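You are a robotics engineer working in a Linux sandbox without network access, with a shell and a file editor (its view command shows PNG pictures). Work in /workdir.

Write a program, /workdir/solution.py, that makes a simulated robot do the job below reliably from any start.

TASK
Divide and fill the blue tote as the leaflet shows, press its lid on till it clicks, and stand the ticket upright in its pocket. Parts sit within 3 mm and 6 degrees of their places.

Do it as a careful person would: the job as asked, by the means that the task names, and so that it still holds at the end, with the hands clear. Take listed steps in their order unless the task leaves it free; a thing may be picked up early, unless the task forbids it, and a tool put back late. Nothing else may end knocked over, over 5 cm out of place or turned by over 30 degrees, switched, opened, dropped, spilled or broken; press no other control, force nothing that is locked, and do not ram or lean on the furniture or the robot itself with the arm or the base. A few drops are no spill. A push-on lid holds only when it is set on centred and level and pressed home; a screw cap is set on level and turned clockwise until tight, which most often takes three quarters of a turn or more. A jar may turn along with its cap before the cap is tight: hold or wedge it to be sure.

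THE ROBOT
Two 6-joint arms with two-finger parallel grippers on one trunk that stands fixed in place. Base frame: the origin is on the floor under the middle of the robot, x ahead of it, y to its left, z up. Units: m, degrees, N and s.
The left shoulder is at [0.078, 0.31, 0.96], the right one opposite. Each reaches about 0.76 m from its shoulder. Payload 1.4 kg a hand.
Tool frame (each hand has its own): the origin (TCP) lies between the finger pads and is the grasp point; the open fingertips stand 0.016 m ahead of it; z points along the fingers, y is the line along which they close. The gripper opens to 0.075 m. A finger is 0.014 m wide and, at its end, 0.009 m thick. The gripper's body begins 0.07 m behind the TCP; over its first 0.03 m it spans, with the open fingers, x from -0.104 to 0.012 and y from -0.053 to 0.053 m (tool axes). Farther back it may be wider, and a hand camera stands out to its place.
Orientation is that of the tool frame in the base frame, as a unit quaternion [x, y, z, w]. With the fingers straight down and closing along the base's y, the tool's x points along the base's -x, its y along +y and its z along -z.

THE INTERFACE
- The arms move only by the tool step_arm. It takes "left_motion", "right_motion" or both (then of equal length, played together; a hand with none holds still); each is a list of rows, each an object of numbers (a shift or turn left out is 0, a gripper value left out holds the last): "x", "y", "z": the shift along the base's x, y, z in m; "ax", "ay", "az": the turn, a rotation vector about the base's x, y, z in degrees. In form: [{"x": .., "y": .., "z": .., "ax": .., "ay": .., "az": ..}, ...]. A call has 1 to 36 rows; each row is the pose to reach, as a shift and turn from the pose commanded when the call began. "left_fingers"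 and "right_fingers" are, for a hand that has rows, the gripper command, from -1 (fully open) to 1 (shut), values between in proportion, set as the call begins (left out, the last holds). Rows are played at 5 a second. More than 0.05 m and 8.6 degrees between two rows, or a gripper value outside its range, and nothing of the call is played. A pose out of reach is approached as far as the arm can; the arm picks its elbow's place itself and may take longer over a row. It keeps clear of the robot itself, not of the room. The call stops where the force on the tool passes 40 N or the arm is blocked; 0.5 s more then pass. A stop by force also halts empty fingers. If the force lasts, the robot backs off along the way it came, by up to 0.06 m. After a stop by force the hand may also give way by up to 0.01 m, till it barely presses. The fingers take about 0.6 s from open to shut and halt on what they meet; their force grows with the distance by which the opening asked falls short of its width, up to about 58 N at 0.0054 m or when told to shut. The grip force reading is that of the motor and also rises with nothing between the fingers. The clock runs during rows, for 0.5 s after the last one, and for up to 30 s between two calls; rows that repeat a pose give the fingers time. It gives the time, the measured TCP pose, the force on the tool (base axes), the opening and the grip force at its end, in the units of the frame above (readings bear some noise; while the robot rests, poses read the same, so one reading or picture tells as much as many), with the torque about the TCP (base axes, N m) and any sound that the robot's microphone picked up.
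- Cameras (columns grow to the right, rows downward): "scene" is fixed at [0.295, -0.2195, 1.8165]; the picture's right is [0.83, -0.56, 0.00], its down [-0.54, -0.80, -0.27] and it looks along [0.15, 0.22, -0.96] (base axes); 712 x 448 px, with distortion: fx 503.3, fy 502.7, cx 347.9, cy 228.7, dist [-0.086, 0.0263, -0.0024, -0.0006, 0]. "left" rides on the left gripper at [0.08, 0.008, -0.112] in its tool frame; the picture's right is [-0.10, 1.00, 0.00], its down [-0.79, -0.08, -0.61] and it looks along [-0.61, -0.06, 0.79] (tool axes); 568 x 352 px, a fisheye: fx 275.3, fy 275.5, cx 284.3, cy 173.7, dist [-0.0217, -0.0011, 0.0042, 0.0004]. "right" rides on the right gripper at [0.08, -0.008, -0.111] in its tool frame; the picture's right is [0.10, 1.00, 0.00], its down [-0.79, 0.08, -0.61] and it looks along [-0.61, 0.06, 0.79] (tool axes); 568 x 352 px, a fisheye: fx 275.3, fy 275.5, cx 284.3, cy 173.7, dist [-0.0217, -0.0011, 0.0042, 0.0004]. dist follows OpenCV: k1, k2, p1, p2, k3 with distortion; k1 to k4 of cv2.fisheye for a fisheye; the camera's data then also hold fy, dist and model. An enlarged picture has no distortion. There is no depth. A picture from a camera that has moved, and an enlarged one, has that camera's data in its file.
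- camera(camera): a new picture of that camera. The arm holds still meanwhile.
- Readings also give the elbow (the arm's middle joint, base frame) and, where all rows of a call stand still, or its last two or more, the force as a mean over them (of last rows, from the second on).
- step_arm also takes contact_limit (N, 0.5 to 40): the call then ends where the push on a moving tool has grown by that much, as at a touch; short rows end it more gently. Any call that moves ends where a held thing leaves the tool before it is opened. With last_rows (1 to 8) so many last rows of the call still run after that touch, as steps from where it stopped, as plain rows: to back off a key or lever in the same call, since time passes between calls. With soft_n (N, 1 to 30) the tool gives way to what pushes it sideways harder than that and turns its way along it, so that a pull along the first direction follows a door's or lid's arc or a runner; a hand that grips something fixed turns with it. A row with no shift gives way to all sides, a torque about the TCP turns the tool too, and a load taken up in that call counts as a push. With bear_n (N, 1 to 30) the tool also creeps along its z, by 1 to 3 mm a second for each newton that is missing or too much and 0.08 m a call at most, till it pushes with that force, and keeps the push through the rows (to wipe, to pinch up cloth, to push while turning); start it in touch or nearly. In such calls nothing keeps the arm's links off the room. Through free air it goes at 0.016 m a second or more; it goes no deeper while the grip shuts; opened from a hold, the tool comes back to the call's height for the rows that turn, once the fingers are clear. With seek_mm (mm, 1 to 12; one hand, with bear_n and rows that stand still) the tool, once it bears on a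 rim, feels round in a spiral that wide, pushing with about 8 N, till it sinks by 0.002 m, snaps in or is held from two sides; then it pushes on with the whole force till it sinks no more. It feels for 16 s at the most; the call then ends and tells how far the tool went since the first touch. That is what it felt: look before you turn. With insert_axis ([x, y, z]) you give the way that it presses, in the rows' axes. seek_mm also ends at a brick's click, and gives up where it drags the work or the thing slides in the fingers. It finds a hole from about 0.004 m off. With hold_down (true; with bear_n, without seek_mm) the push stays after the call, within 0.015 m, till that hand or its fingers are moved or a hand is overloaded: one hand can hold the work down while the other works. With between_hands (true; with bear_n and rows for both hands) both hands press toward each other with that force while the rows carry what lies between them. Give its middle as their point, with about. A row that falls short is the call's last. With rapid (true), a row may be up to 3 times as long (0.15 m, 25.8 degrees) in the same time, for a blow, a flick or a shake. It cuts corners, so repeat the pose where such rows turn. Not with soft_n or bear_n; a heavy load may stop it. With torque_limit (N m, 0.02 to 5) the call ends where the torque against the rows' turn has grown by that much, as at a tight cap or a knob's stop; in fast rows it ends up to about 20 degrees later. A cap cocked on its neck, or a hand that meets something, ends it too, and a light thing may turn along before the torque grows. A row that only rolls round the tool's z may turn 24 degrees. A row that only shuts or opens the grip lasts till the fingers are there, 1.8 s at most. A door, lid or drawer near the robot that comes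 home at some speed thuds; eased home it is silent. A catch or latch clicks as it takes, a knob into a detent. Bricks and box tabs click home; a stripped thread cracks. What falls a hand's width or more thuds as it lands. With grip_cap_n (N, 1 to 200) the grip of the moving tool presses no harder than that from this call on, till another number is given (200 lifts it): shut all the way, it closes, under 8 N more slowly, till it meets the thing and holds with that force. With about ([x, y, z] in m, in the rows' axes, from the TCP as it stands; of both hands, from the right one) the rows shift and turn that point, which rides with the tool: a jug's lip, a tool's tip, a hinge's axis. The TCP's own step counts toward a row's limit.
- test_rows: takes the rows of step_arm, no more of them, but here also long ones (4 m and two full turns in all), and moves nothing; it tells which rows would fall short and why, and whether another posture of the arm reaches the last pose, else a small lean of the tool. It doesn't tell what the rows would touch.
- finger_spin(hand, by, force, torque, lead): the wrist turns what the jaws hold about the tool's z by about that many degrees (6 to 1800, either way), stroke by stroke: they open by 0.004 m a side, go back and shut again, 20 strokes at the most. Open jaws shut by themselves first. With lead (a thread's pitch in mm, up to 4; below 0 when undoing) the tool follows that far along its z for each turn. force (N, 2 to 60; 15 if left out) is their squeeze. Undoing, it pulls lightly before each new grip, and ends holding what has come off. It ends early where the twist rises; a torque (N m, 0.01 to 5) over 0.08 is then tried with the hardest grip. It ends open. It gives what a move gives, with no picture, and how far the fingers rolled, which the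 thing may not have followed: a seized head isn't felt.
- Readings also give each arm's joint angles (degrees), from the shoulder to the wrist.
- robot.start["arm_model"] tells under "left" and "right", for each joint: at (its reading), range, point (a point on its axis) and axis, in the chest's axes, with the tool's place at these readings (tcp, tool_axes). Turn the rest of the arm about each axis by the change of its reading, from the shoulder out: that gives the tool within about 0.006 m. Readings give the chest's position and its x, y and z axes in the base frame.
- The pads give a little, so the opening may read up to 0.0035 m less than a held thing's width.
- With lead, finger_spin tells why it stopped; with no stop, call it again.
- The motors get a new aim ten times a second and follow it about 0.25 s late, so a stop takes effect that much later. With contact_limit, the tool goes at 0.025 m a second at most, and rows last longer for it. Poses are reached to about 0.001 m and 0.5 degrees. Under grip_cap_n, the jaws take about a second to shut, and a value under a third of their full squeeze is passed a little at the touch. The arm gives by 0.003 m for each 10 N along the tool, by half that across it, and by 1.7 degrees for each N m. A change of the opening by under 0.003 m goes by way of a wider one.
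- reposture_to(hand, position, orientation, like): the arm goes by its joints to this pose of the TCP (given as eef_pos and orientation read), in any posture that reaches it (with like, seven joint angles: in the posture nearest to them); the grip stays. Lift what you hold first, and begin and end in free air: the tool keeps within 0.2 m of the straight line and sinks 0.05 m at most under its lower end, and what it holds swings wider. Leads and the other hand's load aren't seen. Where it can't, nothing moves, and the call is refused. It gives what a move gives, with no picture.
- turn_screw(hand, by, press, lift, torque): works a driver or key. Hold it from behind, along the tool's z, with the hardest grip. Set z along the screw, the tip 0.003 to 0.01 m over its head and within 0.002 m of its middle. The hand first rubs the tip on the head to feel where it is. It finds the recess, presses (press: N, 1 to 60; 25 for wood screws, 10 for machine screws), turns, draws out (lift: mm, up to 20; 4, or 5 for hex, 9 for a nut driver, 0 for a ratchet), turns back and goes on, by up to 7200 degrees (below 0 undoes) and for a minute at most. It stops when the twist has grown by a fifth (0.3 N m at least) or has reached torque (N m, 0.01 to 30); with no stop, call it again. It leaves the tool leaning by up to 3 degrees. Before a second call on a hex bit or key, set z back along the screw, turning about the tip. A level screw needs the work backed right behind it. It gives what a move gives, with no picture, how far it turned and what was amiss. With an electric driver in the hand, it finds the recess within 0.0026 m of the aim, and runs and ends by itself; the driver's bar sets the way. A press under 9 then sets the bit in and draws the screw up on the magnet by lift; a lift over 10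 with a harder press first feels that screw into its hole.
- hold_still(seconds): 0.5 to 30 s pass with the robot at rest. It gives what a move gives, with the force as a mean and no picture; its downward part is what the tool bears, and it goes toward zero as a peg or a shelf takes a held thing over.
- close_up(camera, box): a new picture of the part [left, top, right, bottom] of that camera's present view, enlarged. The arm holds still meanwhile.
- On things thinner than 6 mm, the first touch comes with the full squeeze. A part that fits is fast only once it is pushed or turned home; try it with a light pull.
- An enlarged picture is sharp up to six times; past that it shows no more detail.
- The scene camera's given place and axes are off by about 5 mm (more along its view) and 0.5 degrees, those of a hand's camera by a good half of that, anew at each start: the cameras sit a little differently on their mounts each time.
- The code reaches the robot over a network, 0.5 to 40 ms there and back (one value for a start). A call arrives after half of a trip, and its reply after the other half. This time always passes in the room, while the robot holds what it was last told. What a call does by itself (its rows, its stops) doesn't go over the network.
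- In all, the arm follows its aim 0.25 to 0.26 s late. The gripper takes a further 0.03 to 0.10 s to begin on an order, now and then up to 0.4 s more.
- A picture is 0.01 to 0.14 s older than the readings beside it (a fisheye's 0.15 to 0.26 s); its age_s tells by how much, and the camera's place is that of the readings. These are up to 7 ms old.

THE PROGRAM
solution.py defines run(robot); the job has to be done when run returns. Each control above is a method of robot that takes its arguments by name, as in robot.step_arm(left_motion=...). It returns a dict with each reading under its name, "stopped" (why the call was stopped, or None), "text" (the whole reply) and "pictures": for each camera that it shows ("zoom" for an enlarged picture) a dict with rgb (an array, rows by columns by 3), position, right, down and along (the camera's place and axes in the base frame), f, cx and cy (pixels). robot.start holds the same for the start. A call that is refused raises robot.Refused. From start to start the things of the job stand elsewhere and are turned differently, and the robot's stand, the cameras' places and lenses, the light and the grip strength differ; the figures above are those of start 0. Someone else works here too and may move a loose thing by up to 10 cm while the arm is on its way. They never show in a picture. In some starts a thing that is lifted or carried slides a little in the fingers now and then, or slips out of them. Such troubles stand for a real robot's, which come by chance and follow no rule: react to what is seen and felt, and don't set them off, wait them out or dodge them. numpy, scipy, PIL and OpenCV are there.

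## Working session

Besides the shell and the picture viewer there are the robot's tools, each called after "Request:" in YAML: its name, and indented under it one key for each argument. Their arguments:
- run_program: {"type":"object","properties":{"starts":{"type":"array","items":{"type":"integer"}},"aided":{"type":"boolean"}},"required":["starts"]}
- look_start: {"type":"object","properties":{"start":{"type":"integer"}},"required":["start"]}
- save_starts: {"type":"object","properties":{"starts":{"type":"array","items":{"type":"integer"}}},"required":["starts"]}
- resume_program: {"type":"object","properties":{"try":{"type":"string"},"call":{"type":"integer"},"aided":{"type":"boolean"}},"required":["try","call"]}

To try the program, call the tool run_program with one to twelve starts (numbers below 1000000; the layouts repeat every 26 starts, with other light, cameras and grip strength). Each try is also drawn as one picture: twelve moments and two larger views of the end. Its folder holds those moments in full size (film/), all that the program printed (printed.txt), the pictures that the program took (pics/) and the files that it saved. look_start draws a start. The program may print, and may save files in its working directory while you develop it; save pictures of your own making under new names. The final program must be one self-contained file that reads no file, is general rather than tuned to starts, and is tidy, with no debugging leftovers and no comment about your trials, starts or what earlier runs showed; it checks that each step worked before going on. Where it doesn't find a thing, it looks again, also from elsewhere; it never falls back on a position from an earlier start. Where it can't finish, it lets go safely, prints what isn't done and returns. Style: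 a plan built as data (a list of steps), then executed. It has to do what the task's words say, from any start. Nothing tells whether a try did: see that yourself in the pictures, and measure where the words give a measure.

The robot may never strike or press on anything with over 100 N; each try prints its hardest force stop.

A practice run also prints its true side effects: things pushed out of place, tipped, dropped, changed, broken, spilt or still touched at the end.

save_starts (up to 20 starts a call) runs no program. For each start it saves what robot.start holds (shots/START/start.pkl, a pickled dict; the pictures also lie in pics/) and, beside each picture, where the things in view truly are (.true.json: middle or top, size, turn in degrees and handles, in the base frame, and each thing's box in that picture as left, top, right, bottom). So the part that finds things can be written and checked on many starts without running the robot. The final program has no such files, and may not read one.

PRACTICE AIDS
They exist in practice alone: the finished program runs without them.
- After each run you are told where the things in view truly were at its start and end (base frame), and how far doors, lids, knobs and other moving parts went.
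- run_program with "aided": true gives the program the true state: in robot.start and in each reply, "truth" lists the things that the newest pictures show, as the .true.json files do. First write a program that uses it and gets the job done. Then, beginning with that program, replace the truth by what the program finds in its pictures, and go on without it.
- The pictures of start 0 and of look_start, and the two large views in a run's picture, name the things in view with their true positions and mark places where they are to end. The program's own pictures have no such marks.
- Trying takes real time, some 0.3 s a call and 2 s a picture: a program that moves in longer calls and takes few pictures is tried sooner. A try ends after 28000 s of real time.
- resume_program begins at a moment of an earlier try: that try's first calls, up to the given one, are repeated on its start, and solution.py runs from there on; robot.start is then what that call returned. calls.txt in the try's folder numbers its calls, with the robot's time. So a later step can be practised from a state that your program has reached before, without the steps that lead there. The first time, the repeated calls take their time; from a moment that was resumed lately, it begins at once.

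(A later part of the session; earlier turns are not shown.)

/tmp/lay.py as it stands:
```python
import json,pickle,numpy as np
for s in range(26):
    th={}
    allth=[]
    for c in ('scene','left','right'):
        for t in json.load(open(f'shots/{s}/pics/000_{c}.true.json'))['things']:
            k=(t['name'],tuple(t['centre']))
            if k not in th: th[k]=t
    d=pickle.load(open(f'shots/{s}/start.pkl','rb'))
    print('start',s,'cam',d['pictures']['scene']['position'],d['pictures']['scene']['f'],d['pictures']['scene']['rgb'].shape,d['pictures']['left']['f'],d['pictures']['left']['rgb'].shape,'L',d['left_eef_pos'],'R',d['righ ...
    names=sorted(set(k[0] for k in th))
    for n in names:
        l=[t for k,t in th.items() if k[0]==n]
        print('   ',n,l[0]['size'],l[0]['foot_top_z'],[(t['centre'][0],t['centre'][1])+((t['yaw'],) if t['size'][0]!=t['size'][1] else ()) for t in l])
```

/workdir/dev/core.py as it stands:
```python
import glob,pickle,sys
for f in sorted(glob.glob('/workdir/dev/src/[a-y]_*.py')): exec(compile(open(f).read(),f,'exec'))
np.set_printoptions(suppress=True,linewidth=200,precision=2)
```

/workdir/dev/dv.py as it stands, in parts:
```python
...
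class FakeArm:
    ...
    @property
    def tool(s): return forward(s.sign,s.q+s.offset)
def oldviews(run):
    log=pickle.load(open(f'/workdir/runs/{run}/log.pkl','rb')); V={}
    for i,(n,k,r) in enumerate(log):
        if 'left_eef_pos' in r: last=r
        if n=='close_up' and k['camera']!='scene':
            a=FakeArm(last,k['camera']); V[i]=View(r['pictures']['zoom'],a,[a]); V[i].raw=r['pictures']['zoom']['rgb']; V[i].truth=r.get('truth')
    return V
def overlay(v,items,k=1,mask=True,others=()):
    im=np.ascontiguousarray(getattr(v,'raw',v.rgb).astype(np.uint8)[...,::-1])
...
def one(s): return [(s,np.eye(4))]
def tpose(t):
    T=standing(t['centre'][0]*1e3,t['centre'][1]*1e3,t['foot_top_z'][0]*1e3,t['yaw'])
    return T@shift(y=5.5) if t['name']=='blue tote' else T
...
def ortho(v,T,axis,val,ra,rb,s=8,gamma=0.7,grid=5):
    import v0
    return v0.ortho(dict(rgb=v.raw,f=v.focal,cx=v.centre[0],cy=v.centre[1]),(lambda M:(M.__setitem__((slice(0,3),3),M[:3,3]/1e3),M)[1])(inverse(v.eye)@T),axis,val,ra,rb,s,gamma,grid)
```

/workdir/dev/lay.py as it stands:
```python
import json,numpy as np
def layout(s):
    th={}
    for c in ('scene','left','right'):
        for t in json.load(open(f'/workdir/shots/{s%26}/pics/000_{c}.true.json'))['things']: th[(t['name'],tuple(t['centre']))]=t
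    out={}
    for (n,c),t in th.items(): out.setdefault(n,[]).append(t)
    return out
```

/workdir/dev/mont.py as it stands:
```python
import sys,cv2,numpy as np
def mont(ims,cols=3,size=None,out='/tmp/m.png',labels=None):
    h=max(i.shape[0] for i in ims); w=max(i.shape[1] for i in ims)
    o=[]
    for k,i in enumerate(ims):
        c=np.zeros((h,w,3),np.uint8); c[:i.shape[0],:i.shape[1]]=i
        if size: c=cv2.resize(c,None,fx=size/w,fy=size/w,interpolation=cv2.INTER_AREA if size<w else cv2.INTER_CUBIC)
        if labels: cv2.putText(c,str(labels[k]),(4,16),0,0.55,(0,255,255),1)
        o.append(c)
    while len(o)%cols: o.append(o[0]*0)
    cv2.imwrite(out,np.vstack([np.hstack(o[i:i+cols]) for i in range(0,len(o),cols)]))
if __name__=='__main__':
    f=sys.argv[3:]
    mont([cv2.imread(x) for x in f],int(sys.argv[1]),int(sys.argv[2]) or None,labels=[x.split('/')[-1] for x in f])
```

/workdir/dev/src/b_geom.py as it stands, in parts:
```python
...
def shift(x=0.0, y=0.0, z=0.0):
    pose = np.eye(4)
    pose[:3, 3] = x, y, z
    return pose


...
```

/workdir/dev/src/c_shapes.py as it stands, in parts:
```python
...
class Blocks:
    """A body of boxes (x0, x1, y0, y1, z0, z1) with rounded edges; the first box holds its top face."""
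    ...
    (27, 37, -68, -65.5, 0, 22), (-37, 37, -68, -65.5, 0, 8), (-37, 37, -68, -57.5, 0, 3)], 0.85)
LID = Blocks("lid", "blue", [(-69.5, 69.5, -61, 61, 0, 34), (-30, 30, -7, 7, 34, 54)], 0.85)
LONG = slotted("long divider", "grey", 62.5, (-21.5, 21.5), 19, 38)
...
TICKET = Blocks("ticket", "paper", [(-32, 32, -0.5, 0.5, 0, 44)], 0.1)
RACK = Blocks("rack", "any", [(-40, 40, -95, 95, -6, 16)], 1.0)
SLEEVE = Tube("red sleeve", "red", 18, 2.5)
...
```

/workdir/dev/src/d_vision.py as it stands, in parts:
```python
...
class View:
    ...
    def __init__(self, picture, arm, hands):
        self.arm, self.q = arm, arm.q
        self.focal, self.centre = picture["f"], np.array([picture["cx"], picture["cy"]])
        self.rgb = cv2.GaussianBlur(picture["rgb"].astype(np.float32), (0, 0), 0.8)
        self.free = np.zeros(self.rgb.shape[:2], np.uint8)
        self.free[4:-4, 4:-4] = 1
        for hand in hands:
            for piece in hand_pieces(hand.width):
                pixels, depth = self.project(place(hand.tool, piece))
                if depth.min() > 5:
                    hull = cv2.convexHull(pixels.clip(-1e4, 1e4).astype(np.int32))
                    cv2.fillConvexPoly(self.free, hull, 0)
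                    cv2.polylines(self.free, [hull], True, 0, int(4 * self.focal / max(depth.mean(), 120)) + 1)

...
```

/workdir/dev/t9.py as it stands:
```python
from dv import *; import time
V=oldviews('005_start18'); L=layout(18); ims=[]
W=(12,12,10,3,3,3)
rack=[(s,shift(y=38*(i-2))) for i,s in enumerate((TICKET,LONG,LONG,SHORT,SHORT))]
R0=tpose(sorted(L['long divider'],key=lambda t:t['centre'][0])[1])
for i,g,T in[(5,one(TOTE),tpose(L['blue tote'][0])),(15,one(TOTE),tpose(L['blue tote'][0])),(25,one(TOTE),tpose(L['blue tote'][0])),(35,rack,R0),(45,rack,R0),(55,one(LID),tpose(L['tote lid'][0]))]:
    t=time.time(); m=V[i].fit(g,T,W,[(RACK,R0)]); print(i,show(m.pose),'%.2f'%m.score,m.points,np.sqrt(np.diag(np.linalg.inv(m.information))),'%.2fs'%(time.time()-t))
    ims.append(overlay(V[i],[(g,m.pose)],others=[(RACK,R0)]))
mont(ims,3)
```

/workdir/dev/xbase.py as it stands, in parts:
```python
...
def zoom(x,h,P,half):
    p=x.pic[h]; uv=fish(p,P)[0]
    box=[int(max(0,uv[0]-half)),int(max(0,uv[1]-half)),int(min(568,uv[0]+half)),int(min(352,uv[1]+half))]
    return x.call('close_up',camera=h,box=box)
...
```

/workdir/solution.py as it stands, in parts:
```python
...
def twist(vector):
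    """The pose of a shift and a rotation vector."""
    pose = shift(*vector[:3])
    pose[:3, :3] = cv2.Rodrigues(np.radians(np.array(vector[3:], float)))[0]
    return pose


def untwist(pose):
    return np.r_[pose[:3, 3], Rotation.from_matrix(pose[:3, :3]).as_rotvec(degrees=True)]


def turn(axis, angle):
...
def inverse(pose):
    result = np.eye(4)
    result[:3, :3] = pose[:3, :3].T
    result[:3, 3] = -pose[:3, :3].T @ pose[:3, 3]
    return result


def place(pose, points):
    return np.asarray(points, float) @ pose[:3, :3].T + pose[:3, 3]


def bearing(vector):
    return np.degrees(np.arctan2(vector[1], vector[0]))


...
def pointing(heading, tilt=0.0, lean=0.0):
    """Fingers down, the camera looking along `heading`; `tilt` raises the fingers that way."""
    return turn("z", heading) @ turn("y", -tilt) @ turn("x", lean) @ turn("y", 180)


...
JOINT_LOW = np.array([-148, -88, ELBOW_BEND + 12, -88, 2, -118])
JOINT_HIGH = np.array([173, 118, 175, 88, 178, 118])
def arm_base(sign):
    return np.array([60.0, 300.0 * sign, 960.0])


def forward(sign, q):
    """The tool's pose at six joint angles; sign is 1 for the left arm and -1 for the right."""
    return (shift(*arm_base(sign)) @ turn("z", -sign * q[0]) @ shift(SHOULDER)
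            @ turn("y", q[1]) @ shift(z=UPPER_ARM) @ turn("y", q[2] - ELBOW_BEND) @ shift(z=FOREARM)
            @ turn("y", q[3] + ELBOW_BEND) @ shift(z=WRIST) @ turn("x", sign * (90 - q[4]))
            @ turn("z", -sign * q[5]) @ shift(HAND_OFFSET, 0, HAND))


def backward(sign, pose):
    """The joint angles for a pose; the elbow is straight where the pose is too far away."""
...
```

View /tmp/m.png

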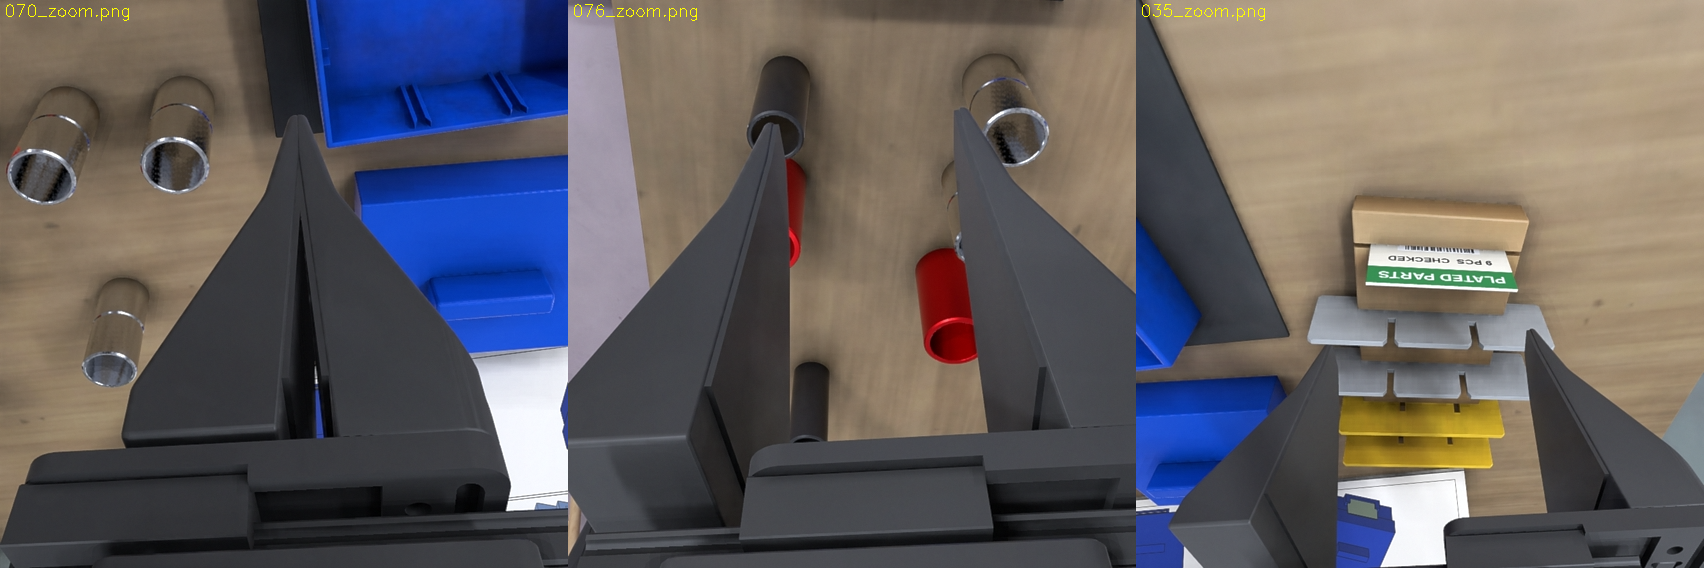

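```bash
cd /workdir/dev; python3 - <<'E'
import re
s=open('dv.py').read()
s=s.replace("    return V\ndef overlay","    names=sorted(int(f.split('/')[-1][:3]) for f in glob.glob(f'/workdir/runs/{run}/pics/*zoom.png'))\n    return dict(zip(names,V.values()))\ndef overlay")
open('dv.py','w').write(s)
E
python3 t9.py
```

```text
5 [388.37 123.92 742.83   0.01  -1.01 -88.36] 0.92 489 [0.16 0.1  0.15 0.11 0.24 0.14] 0.07s
15 [387.57 123.01 744.23  -0.19  -0.94 -88.02] 0.85 454 [0.18 0.22 0.17 0.13 0.17 0.17] 0.06s
25 [390.66 122.24 740.94   0.16  -1.26 -88.34] 0.91 511 [0.05 0.08 0.13 0.18 0.09 0.05] 0.08s
35 [486.59 326.2  745.14   0.67  -0.17 -99.62] 0.93 569 [0.08 0.17 0.16 0.08 0.12 0.06] 0.12s
45 [483.49 326.48 744.61   1.23  -0.39 -99.51] 0.91 639 [0.09 0.06 0.13 0.12 0.19 0.04] 0.12s
55 [561.95 142.13 738.89   0.1   -1.11 -93.19] 0.81 334 [0.09 0.19 0.18 0.14 0.18 0.11] 0.06s
```

View /tmp/m.png

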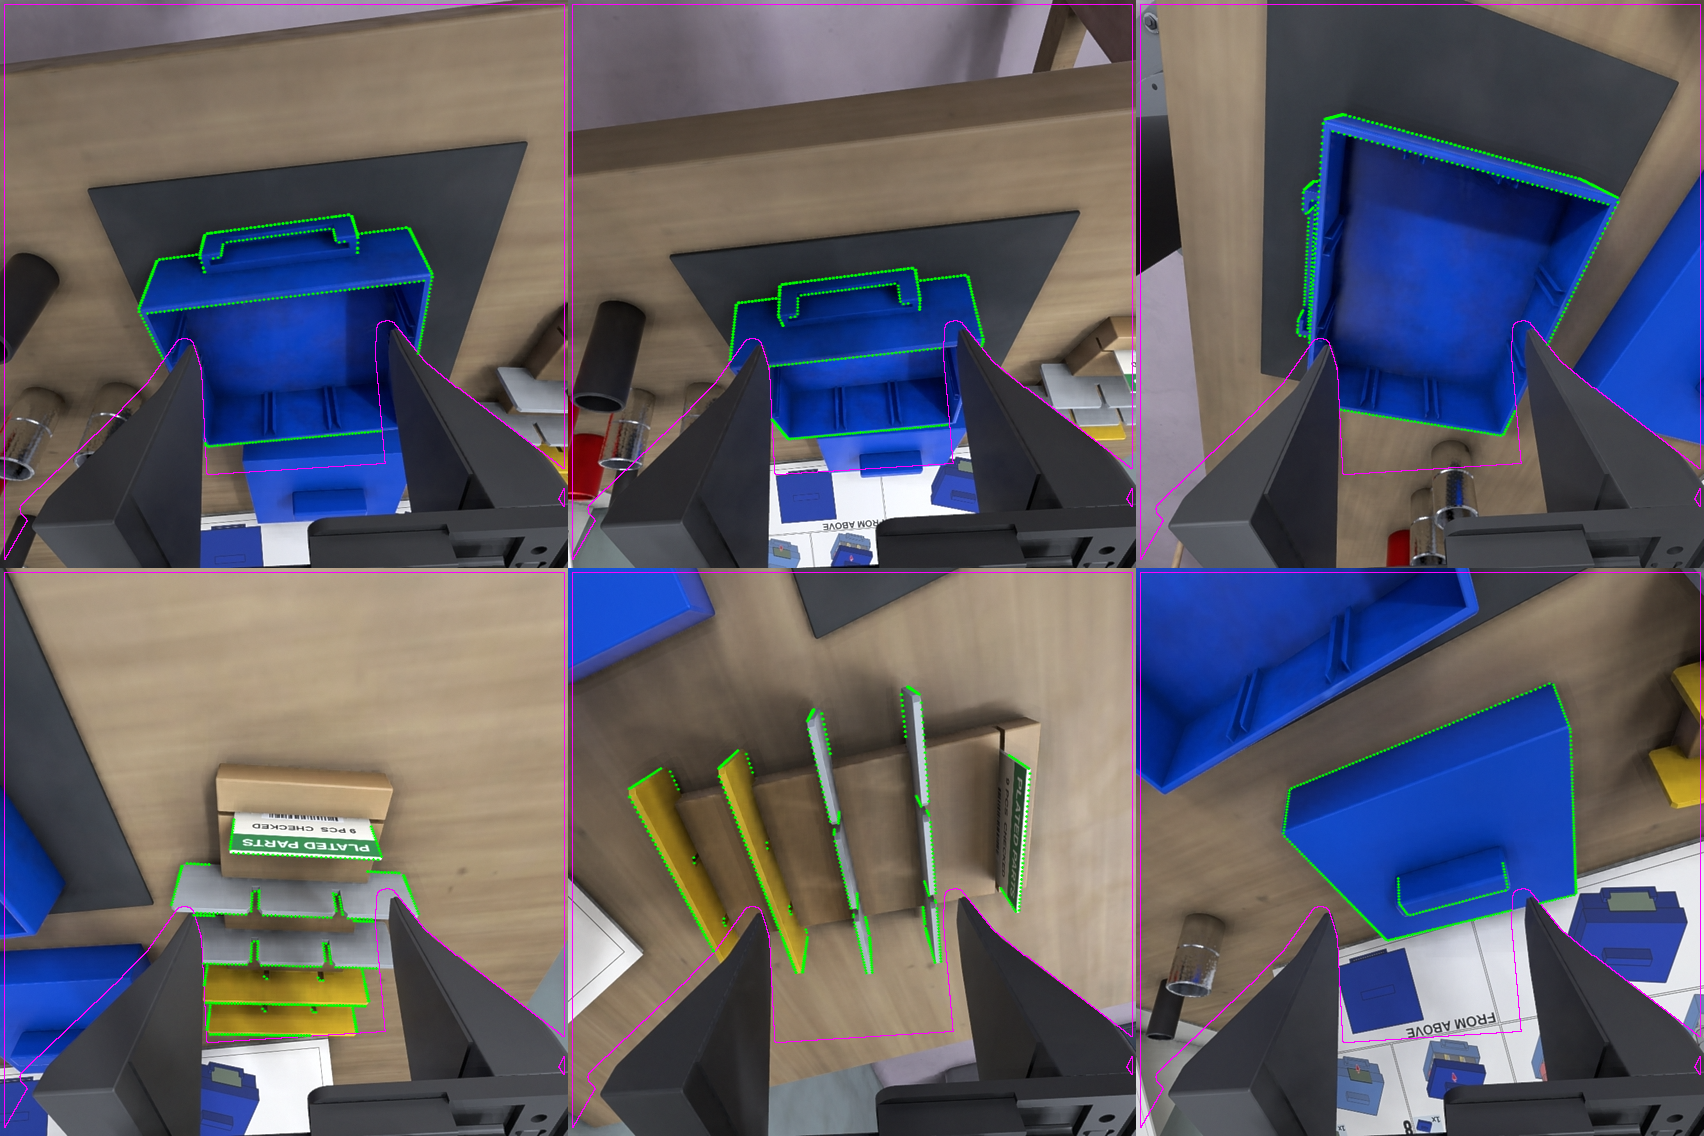

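```bash
cd /workdir/dev; cat > t10.py <<'E'
from dv import *; import time
V=oldviews('005_start18'); L=layout(18); ims=[]
W=(12,12,10,3,3,3)
rack=[(s,shift(y=38*(i-2))) for i,s in enumerate((TICKET,LONG,LONG,SHORT,SHORT))]
R0=tpose(sorted(L['long divider'],key=lambda t:t['centre'][0])[1])
T=V[55].fit(one(Blocks('l','blue',[(-69.5, 69.5, -61, 61, 0, 34)],0.85)),tpose(L['tote lid'][0]),W).pose
a=ortho(V[58],T,2,54,(-45,10),(-15,15),10,'b'); b=ortho(V[59],T,2,54,(-45,10),(-15,15),10,'b'); c=ortho(V[55],T,2,54,(-40,40),(-20,20),7,'b');  d=ortho(V[55],T,1,-7,(-40,40),(25,60),7,'b')
T=V[35].fit(rack,R0,W,[(RACK,R0)]).pose
e=ortho(V[35],T,0,0,(-50,50),(-10,30),5); e=ortho(V[35],T,1,-95,(-50,50),(-15,30),6); f=ortho(V[35],T,2,16,(-50,50),(-110,-60),6)
T=V[45].fit(rack,R0,W,[(RACK,R0)]).pose
g=ortho(V[45],T,2,16,(0,60),(-110,110),3); g=np.ascontiguousarray(np.rot90(g)); h=ortho(V[48],T,0,40,(-110,-30),(-15,30),7)
mont([b,c,d,e,f,g,h],3)
E
python3 t10.py
```

```text
(no output)
```

View /tmp/m.png

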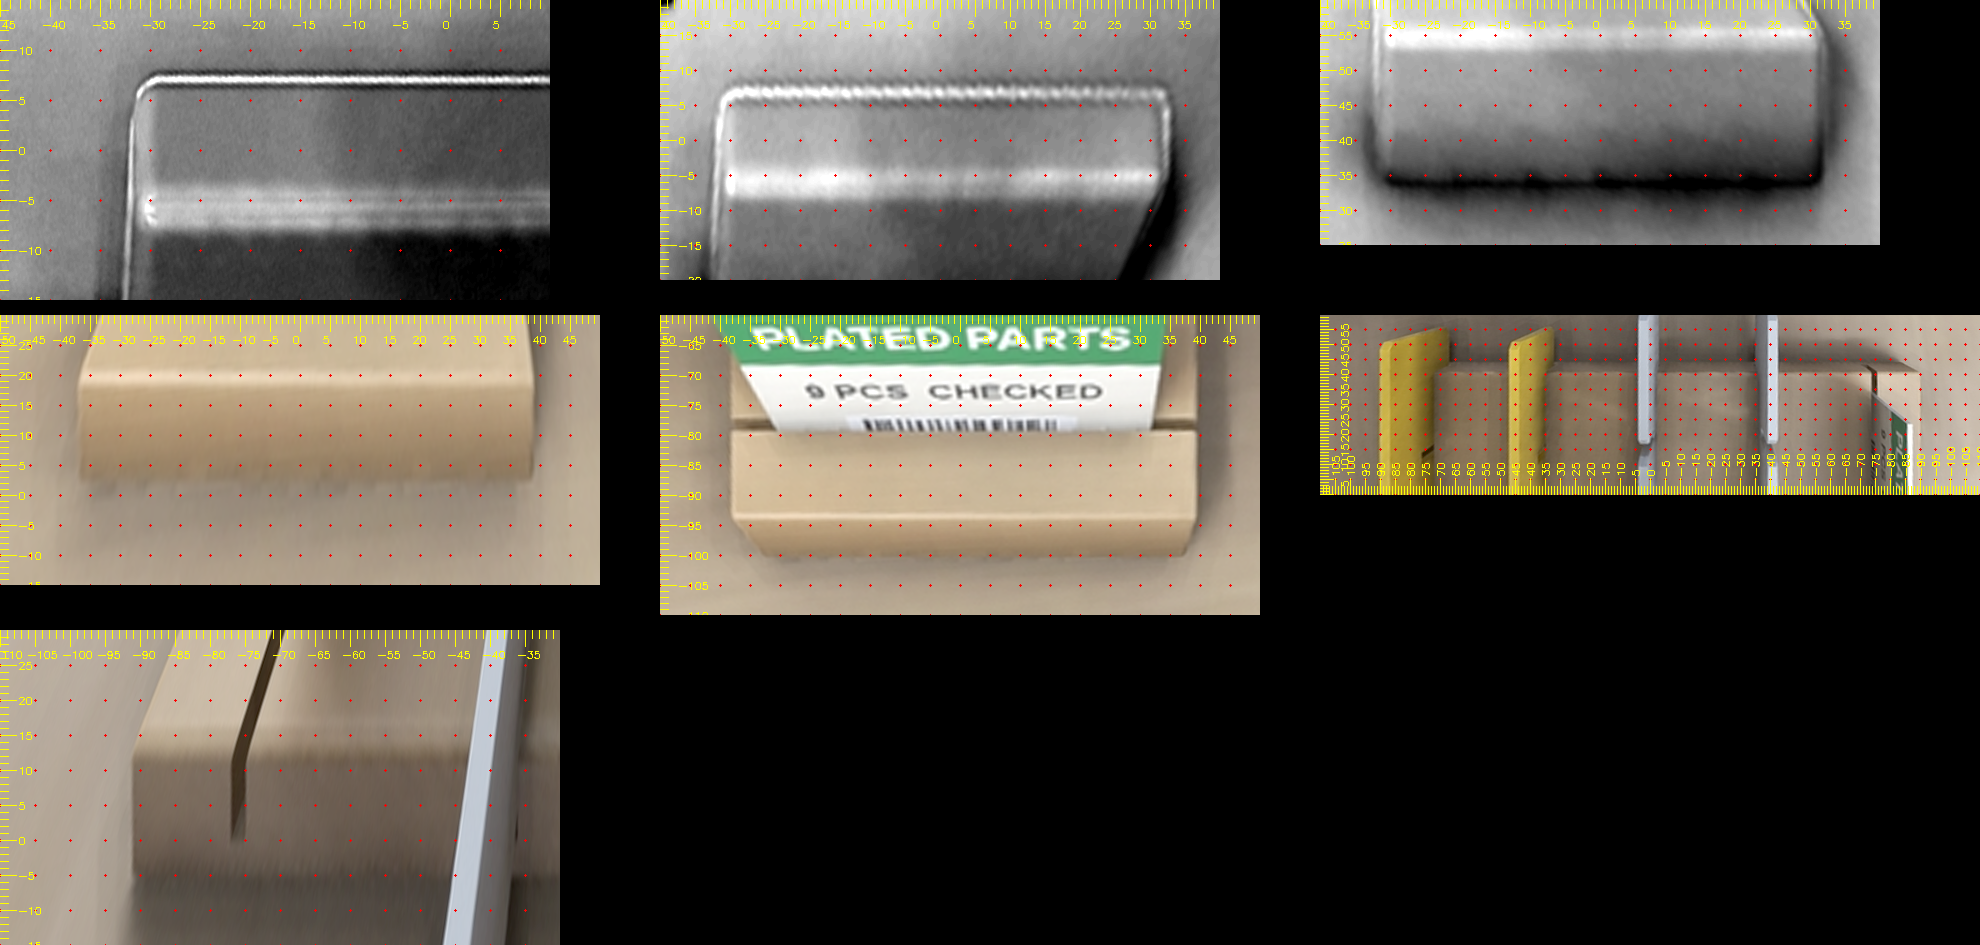

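```bash
cd /workdir/dev; sed -i 's/(-30, 30, -7, 7, 34, 54)/(-32, 32, -7, 7, 34, 54)/; s/(-40, 40, -95, 95, -6, 16)/(-40, 40, -91, 91, -6, 12)/' src/c_shapes.py
cat > src/e_arm.py <<'E'
# ---------------------------------------------------------------- moving the arms

OPEN = 75.0
ROW_SHIFT, ROW_TURN = 42.0, 7.5
RUN_UP = np.array([1.5, 0, 2.0, 0, 2.0, 2.5])


def joints_of(reply, side):
    return np.delete(reply[side + "_joint angles"], 2)


class Arm:
    """One arm. Its poses are those that the camera calibration takes for the true ones."""

    def __init__(self, robot, side):
        self.robot, self.side, self.sign = robot, side, 1 if side == "left" else -1
        self.lens = robot.start["pictures"][side]
        self.offset = np.zeros(6)
        self.read(robot.start)
        self.aim = forward(self.sign, self.q)
        camera = shift(*1000 * np.array(self.lens["position"]))
        camera[:3, :3] = Rotation.from_matrix(np.transpose([self.lens[k] for k in ("right", "down", "along")])).as_matrix()
        self.mount = inverse(self.aim) @ camera
        self.target = self.pose

    def read(self, reply):
        self.reply, self.q = reply, joints_of(reply, self.side)
        self.width = 1000 * reply[self.side + "_width"]

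    @property
    def pose(self):
        return forward(self.sign, self.q + self.offset)

    def eye_at(self, q):
        return forward(self.sign, q + self.offset) @ self.mount

    def joints(self, pose):
        return backward(self.sign, pose) - self.offset

    def margin(self, pose):
        """How many degrees the nearest joint stays from the end of its range."""
        q = self.joints(pose)
        return min((q - JOINT_LOW).min(), (JOINT_HIGH - q).min())

    def radial(self, point):
        return bearing(point[:3] - arm_base(self.sign))

    def within_reach(self, pose):
        """The pose, drawn towards the shoulder as far as the elbow needs."""
        way = turn("z", self.radial(pose[:, 3]))[:3, 0]
        while self.joints(pose)[2] < JOINT_LOW[2]:
            pose = shift(*-3 * way) @ pose
        return pose

    def play(self, path, width=None, **options):
        """Send a list of joint positions as rows; tell why the robot stopped, if it did."""
        poses = [forward(self.sign, q) for q in path]
        if width is not None:
            options[self.side + "_fingers"] = float(np.clip(1 - 2 * width / OPEN, -1, 1))
        for first in range(0, len(poses), 20):
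            rows = [dict(zip(("x", "y", "z", "ax", "ay", "az"),
                             map(float, np.r_[(pose - self.aim)[:3, 3] / 1000, untwist(pose @ inverse(self.aim))[3:]])))
                    for pose in poses[first:first + 20]]
            self.read(self.robot.step_arm(**{self.side + "_motion": rows}, **options))
            self.aim = poses[first + len(rows) - 1]
            if self.reply["stopped"]:
                self.aim, self.target = forward(self.sign, self.q), self.pose
                return self.reply["stopped"]
        return None

    def rows_to(self, start, end, step=ROW_SHIFT):
        """Joint positions from `start` to `end`, evenly spaced, the height changing evenly too."""
        heights = forward(self.sign, start)[2, 3], forward(self.sign, end)[2, 3]
        for count in itertools.count(1):
            poses = [forward(self.sign, q) for q in np.linspace(start, end, count + 1)]
            moves = np.array([untwist(inverse(a) @ b) for a, b in zip(poses, poses[1:])])
            if np.linalg.norm(moves[:, :3], axis=1).max() <= step and np.linalg.norm(moves[:, 3:], axis=1).max() <= ROW_TURN:
                break
        return [backward(self.sign, shift(z=max(0, z - pose[2, 3])) @ pose)
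                for pose, z in zip(poses, np.linspace(*heights, count + 1))][1:-1] + [end]

    def move(self, *poses, step=ROW_SHIFT, rest=0, **options):
        """Go through the poses, pausing for a row at each corner and for `rest` rows at the end."""
        path = [backward(self.sign, self.aim)]
        for pose in poses:
            path += self.rows_to(path[-1], self.joints(pose), step)
            path.append(path[-1])
        self.target = poses[-1]
        return self.play(path[1:-1] + path[-1:] * rest, **options)

    def settle(self, pose, rise=30, **options):
        """Come down on a pose with every joint running its usual way, so that friction repeats."""
        end, above = self.joints(pose), self.joints(self.within_reach(shift(z=rise) @ pose))
        outside = np.maximum(above - RUN_UP * np.where(end - above > -0.3, 1, -1), JOINT_LOW - 2)
        path = [backward(self.sign, self.aim)]
        if self.target[2, 3] < pose[2, 3] + rise - 5:
            lifted = self.within_reach(shift(z=pose[2, 3] + rise - self.target[2, 3]) @ self.target)
            path += self.rows_to(path[-1], self.joints(lifted))
            path.append(path[-1])
        path += self.rows_to(path[-1], outside) + [outside, (outside + above) / 2, above]
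        path += self.rows_to(above, end, 11) + [end, end]
        self.target = pose
        stopped = self.play(path[1:], **options)
        if not stopped and self.reply and np.linalg.norm((self.pose - pose)[:3, 3]) < 25:
            landed = forward(self.sign, self.q)
            self.aim = self.aim @ twist(0.8 * untwist(inverse(self.aim) @ landed))
        return stopped

    def grip(self, width):
        return self.play([backward(self.sign, self.aim)] * 3, width)

    def photograph(self, points):
        """An enlarged picture that holds the given points, as far as the camera sees them."""
        local = place(inverse(self.eye_at(self.q)), points)
        off_axis = np.hypot(local[:, 0], local[:, 1]) + 1e-9
        pixels = local[:, :2] * (self.lens["f"] * np.arctan2(off_axis, local[:, 2]) / off_axis)[:, None]
        pixels += self.lens["cx"], self.lens["cy"]
        low, high = pixels.min(0).clip([60, 0], [440, 190]), pixels.max(0).clip([120, 60], [508, 260])
        box = [int(v) for v in np.r_[low, np.maximum(high, low + 60)]]
        return self.robot.close_up(camera=self.side, box=box)["pictures"]["zoom"]

    def viewpoint(self, point, distance, heading, tilt, lean=0.0):
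        """The tool pose from which the camera sees a point well clear of the fingers."""
        pose = pointing(heading, tilt, lean)
        return shift(*(point[:3] - place(pose @ self.mount, distance * np.array([0, -0.29, 0.96])))) @ pose


E
sed -i 's/place(hand.tool, piece)/place(hand.pose, piece)/' src/d_vision.py; sed -i 's/def tool(s)/def pose(s)/' dv.py
cat > x7.py <<'E'
import pickle
def run(robot):
    arms=[Arm(robot,'left'),Arm(robot,'right')]; log=[]
    def shot(a,tag,P):
        p=a.photograph(P); p['rgb']=cv2.imencode('.png',p['rgb'])[1]; log.append(dict(tag=tag,side=a.side,q=a.q,width=a.width,mount=a.mount,pic=p))
    tt=[t for t in robot.start['truth'] if t['name']=='blue tote'][0]; c=np.array(tt['centre'])*1e3
    def cam(a,x,y,z,tilt): T=pointing(0,tilt); return shift(*(np.array([x,y,z])-(T@a.mount)[:3,3]))@T
    try:
        for a in arms: a.move(a.within_reach(cam(a,250,200*a.sign,1180,-5)),rest=2)
        for a in arms:
            for k,(x,z,tilt,x0,x1) in enumerate(((250,1180,-5,230,520),(300,1150,22,430,800))):
                if k: a.move(a.within_reach(cam(a,x,200*a.sign,z,tilt)),rest=2)
                for y0,y1 in((-80,260),(170,520)):
                    shot(a,'survey',list(itertools.product((x0,x1),(y0*a.sign,y1*a.sign),(770,))))
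        for a,b in(arms[::-1],arms):
            b.move(shift(280,380*b.sign,1020)@pointing(0))
            for dh,tilt,d in((0,0,230),(60,15,230),(0,38,260),(-60,15,230)):
                T=a.within_reach(a.viewpoint(c,d,a.radial(c)+dh,tilt))
                if a.margin(T)<0: continue
                a.settle(T,rise=15)
                shot(a,'tote',c+np.array(list(itertools.product((-95,95),(-95,95),(-25,25)))))
    finally: pickle.dump(log,open('log.pkl','wb'))
E
cat src/[a-e]_*.py x7.py > ../solution.py
```

```text
(no output)
```

Request:
run_program:
  starts: [13,23]
  aided: true

```text
start 13: the program ran to its end; ended at 45 s after 30 calls; force stops 0; side effects: none; picture: runs/012_start13/film.png
truly, at the start (base frame, m): blue tote middle [0.301, -0.013, 0.765], turned -6.0 degrees; long divider middle [0.384, 0.306, 0.765], turned -81.0 degrees; short divider middle [0.459, 0.318, 0.765], turned -81.0 degrees; long divider middle [0.421, 0.312, 0.765], turned -81.0 degrees; short divider middle [0.496, 0.324, 0.765], turned -81.0 degrees; blacked spacer tube middle [0.224, 0.111, 0.77], turned -120.0 degrees; blacked spacer tube middle [0.309, -0.242, 0.77], turned 35.0 degrees; blacked spacer tube middle [0.403, -0.145, 0.77], turned -39.0 degrees; grooved chrome ferrule middle [0.52, -0.267, 0.77], turned -168.0 degrees; grooved chrome ferrule middle [0.408, -0.283, 0.77], turned -117.0 degrees; grooved chrome ferrule middle [0.555, -0.148, 0.77], turned -88.0 degrees; anodised grip sleeve middle [0.465, -0.187, 0.77], turned 145.0 degrees; anodised grip sleeve middle [0.255, -0.142, 0.77], turned 24.0 degrees; anodised grip sleeve middle [0.52, 0.028, 0.77], turned -114.0 degrees; batch ticket middle [0.346, 0.3, 0.768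], turned -81.0 degrees; tote lid middle [0.491, 0.158, 0.767], turned 7.0 degrees
truly, at the end (base frame, m): blue tote middle [0.301, -0.013, 0.765], turned -6.0 degrees; long divider middle [0.384, 0.306, 0.765], turned -81.0 degrees; short divider middle [0.459, 0.318, 0.765], turned -81.0 degrees; long divider middle [0.421, 0.312, 0.765], turned -81.0 degrees; short divider middle [0.496, 0.324, 0.765], turned -81.0 degrees; blacked spacer tube middle [0.224, 0.111, 0.77], turned -120.0 degrees; blacked spacer tube middle [0.309, -0.242, 0.77], turned 35.0 degrees; blacked spacer tube middle [0.403, -0.145, 0.77], turned -39.0 degrees; grooved chrome ferrule middle [0.52, -0.267, 0.77], turned -168.0 degrees; grooved chrome ferrule middle [0.408, -0.283, 0.77], turned -117.0 degrees; grooved chrome ferrule middle [0.555, -0.148, 0.77], turned -88.0 degrees; anodised grip sleeve middle [0.465, -0.187, 0.77], turned 145.0 degrees; anodised grip sleeve middle [0.255, -0.142, 0.77], turned 24.0 degrees; anodised grip sleeve middle [0.52, 0.028, 0.77], turned -114.0 degrees; batch ticket middle [0.346, 0.3, 0.768], turned -81.0 degrees; tote lid middle [0.491, 0.158, 0.767], turned 7.0 degrees

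start 23: the program ran to its end; ended at 48 s after 30 calls; force stops 0; side effects: none; picture: runs/012_start23/film.png
truly, at the start (base frame, m): blue tote middle [0.487, 0.178, 0.765], turned -93.0 degrees; long divider middle [0.535, 0.452, 0.765], turned -115.0 degrees; short divider middle [0.604, 0.42, 0.765], turned -115.0 degrees; long divider middle [0.569, 0.436, 0.765], turned -115.0 degrees; short divider middle [0.638, 0.404, 0.765], turned -115.0 degrees; blacked spacer tube middle [0.603, -0.044, 0.77], turned 33.0 degrees; blacked spacer tube middle [0.405, -0.039, 0.77], turned 72.0 degrees; blacked spacer tube middle [0.484, -0.157, 0.77], turned 114.0 degrees; grooved chrome ferrule middle [0.64, 0.103, 0.77], turned 5.0 degrees; grooved chrome ferrule middle [0.372, 0.099, 0.77], turned -21.0 degrees; grooved chrome ferrule middle [0.431, 0.339, 0.77], turned -139.0 degrees; anodised grip sleeve middle [0.668, 0.005, 0.77], turned -12.0 degrees; anodised grip sleeve middle [0.422, 0.016, 0.77], turned 70.0 degrees; anodised grip sleeve middle [0.472, -0.079, 0.77], turned 25.0 degrees; batch ticket middle [0.5, 0.468, 0.768], turned -115.0 degrees; tote lid middle [0.662, 0.21, 0.767], turned -92.0 degrees
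truly, at the end (base frame, m): blue tote middle [0.487, 0.178, 0.765], turned -93.0 degrees; long divider middle [0.535, 0.452, 0.765], turned -115.0 degrees; short divider middle [0.604, 0.42, 0.765], turned -115.0 degrees; long divider middle [0.569, 0.436, 0.765], turned -115.0 degrees; short divider middle [0.638, 0.404, 0.765], turned -115.0 degrees; blacked spacer tube middle [0.603, -0.044, 0.77], turned 33.0 degrees; blacked spacer tube middle [0.405, -0.039, 0.77], turned 72.0 degrees; blacked spacer tube middle [0.484, -0.157, 0.77], turned 114.0 degrees; grooved chrome ferrule middle [0.64, 0.103, 0.77], turned 5.0 degrees; grooved chrome ferrule middle [0.372, 0.099, 0.77], turned -21.0 degrees; grooved chrome ferrule middle [0.431, 0.339, 0.77], turned -139.0 degrees; anodised grip sleeve middle [0.668, 0.005, 0.77], turned -12.0 degrees; anodised grip sleeve middle [0.422, 0.016, 0.77], turned 70.0 degrees; anodised grip sleeve middle [0.472, -0.079, 0.77], turned 25.0 degrees; batch ticket middle [0.5, 0.468, 0.768], turned -115.0 degrees; tote lid middle [0.662, 0.21, 0.767], turned -92.0 degrees
```

```bash
cd /workdir; python3 dev/mont.py 6 330 runs/012_start13/pics/*zoom.png runs/012_start23/pics/*zoom.png; ls runs/012_start13/pics/*zoom.png | wc -l
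```

```text
16
```

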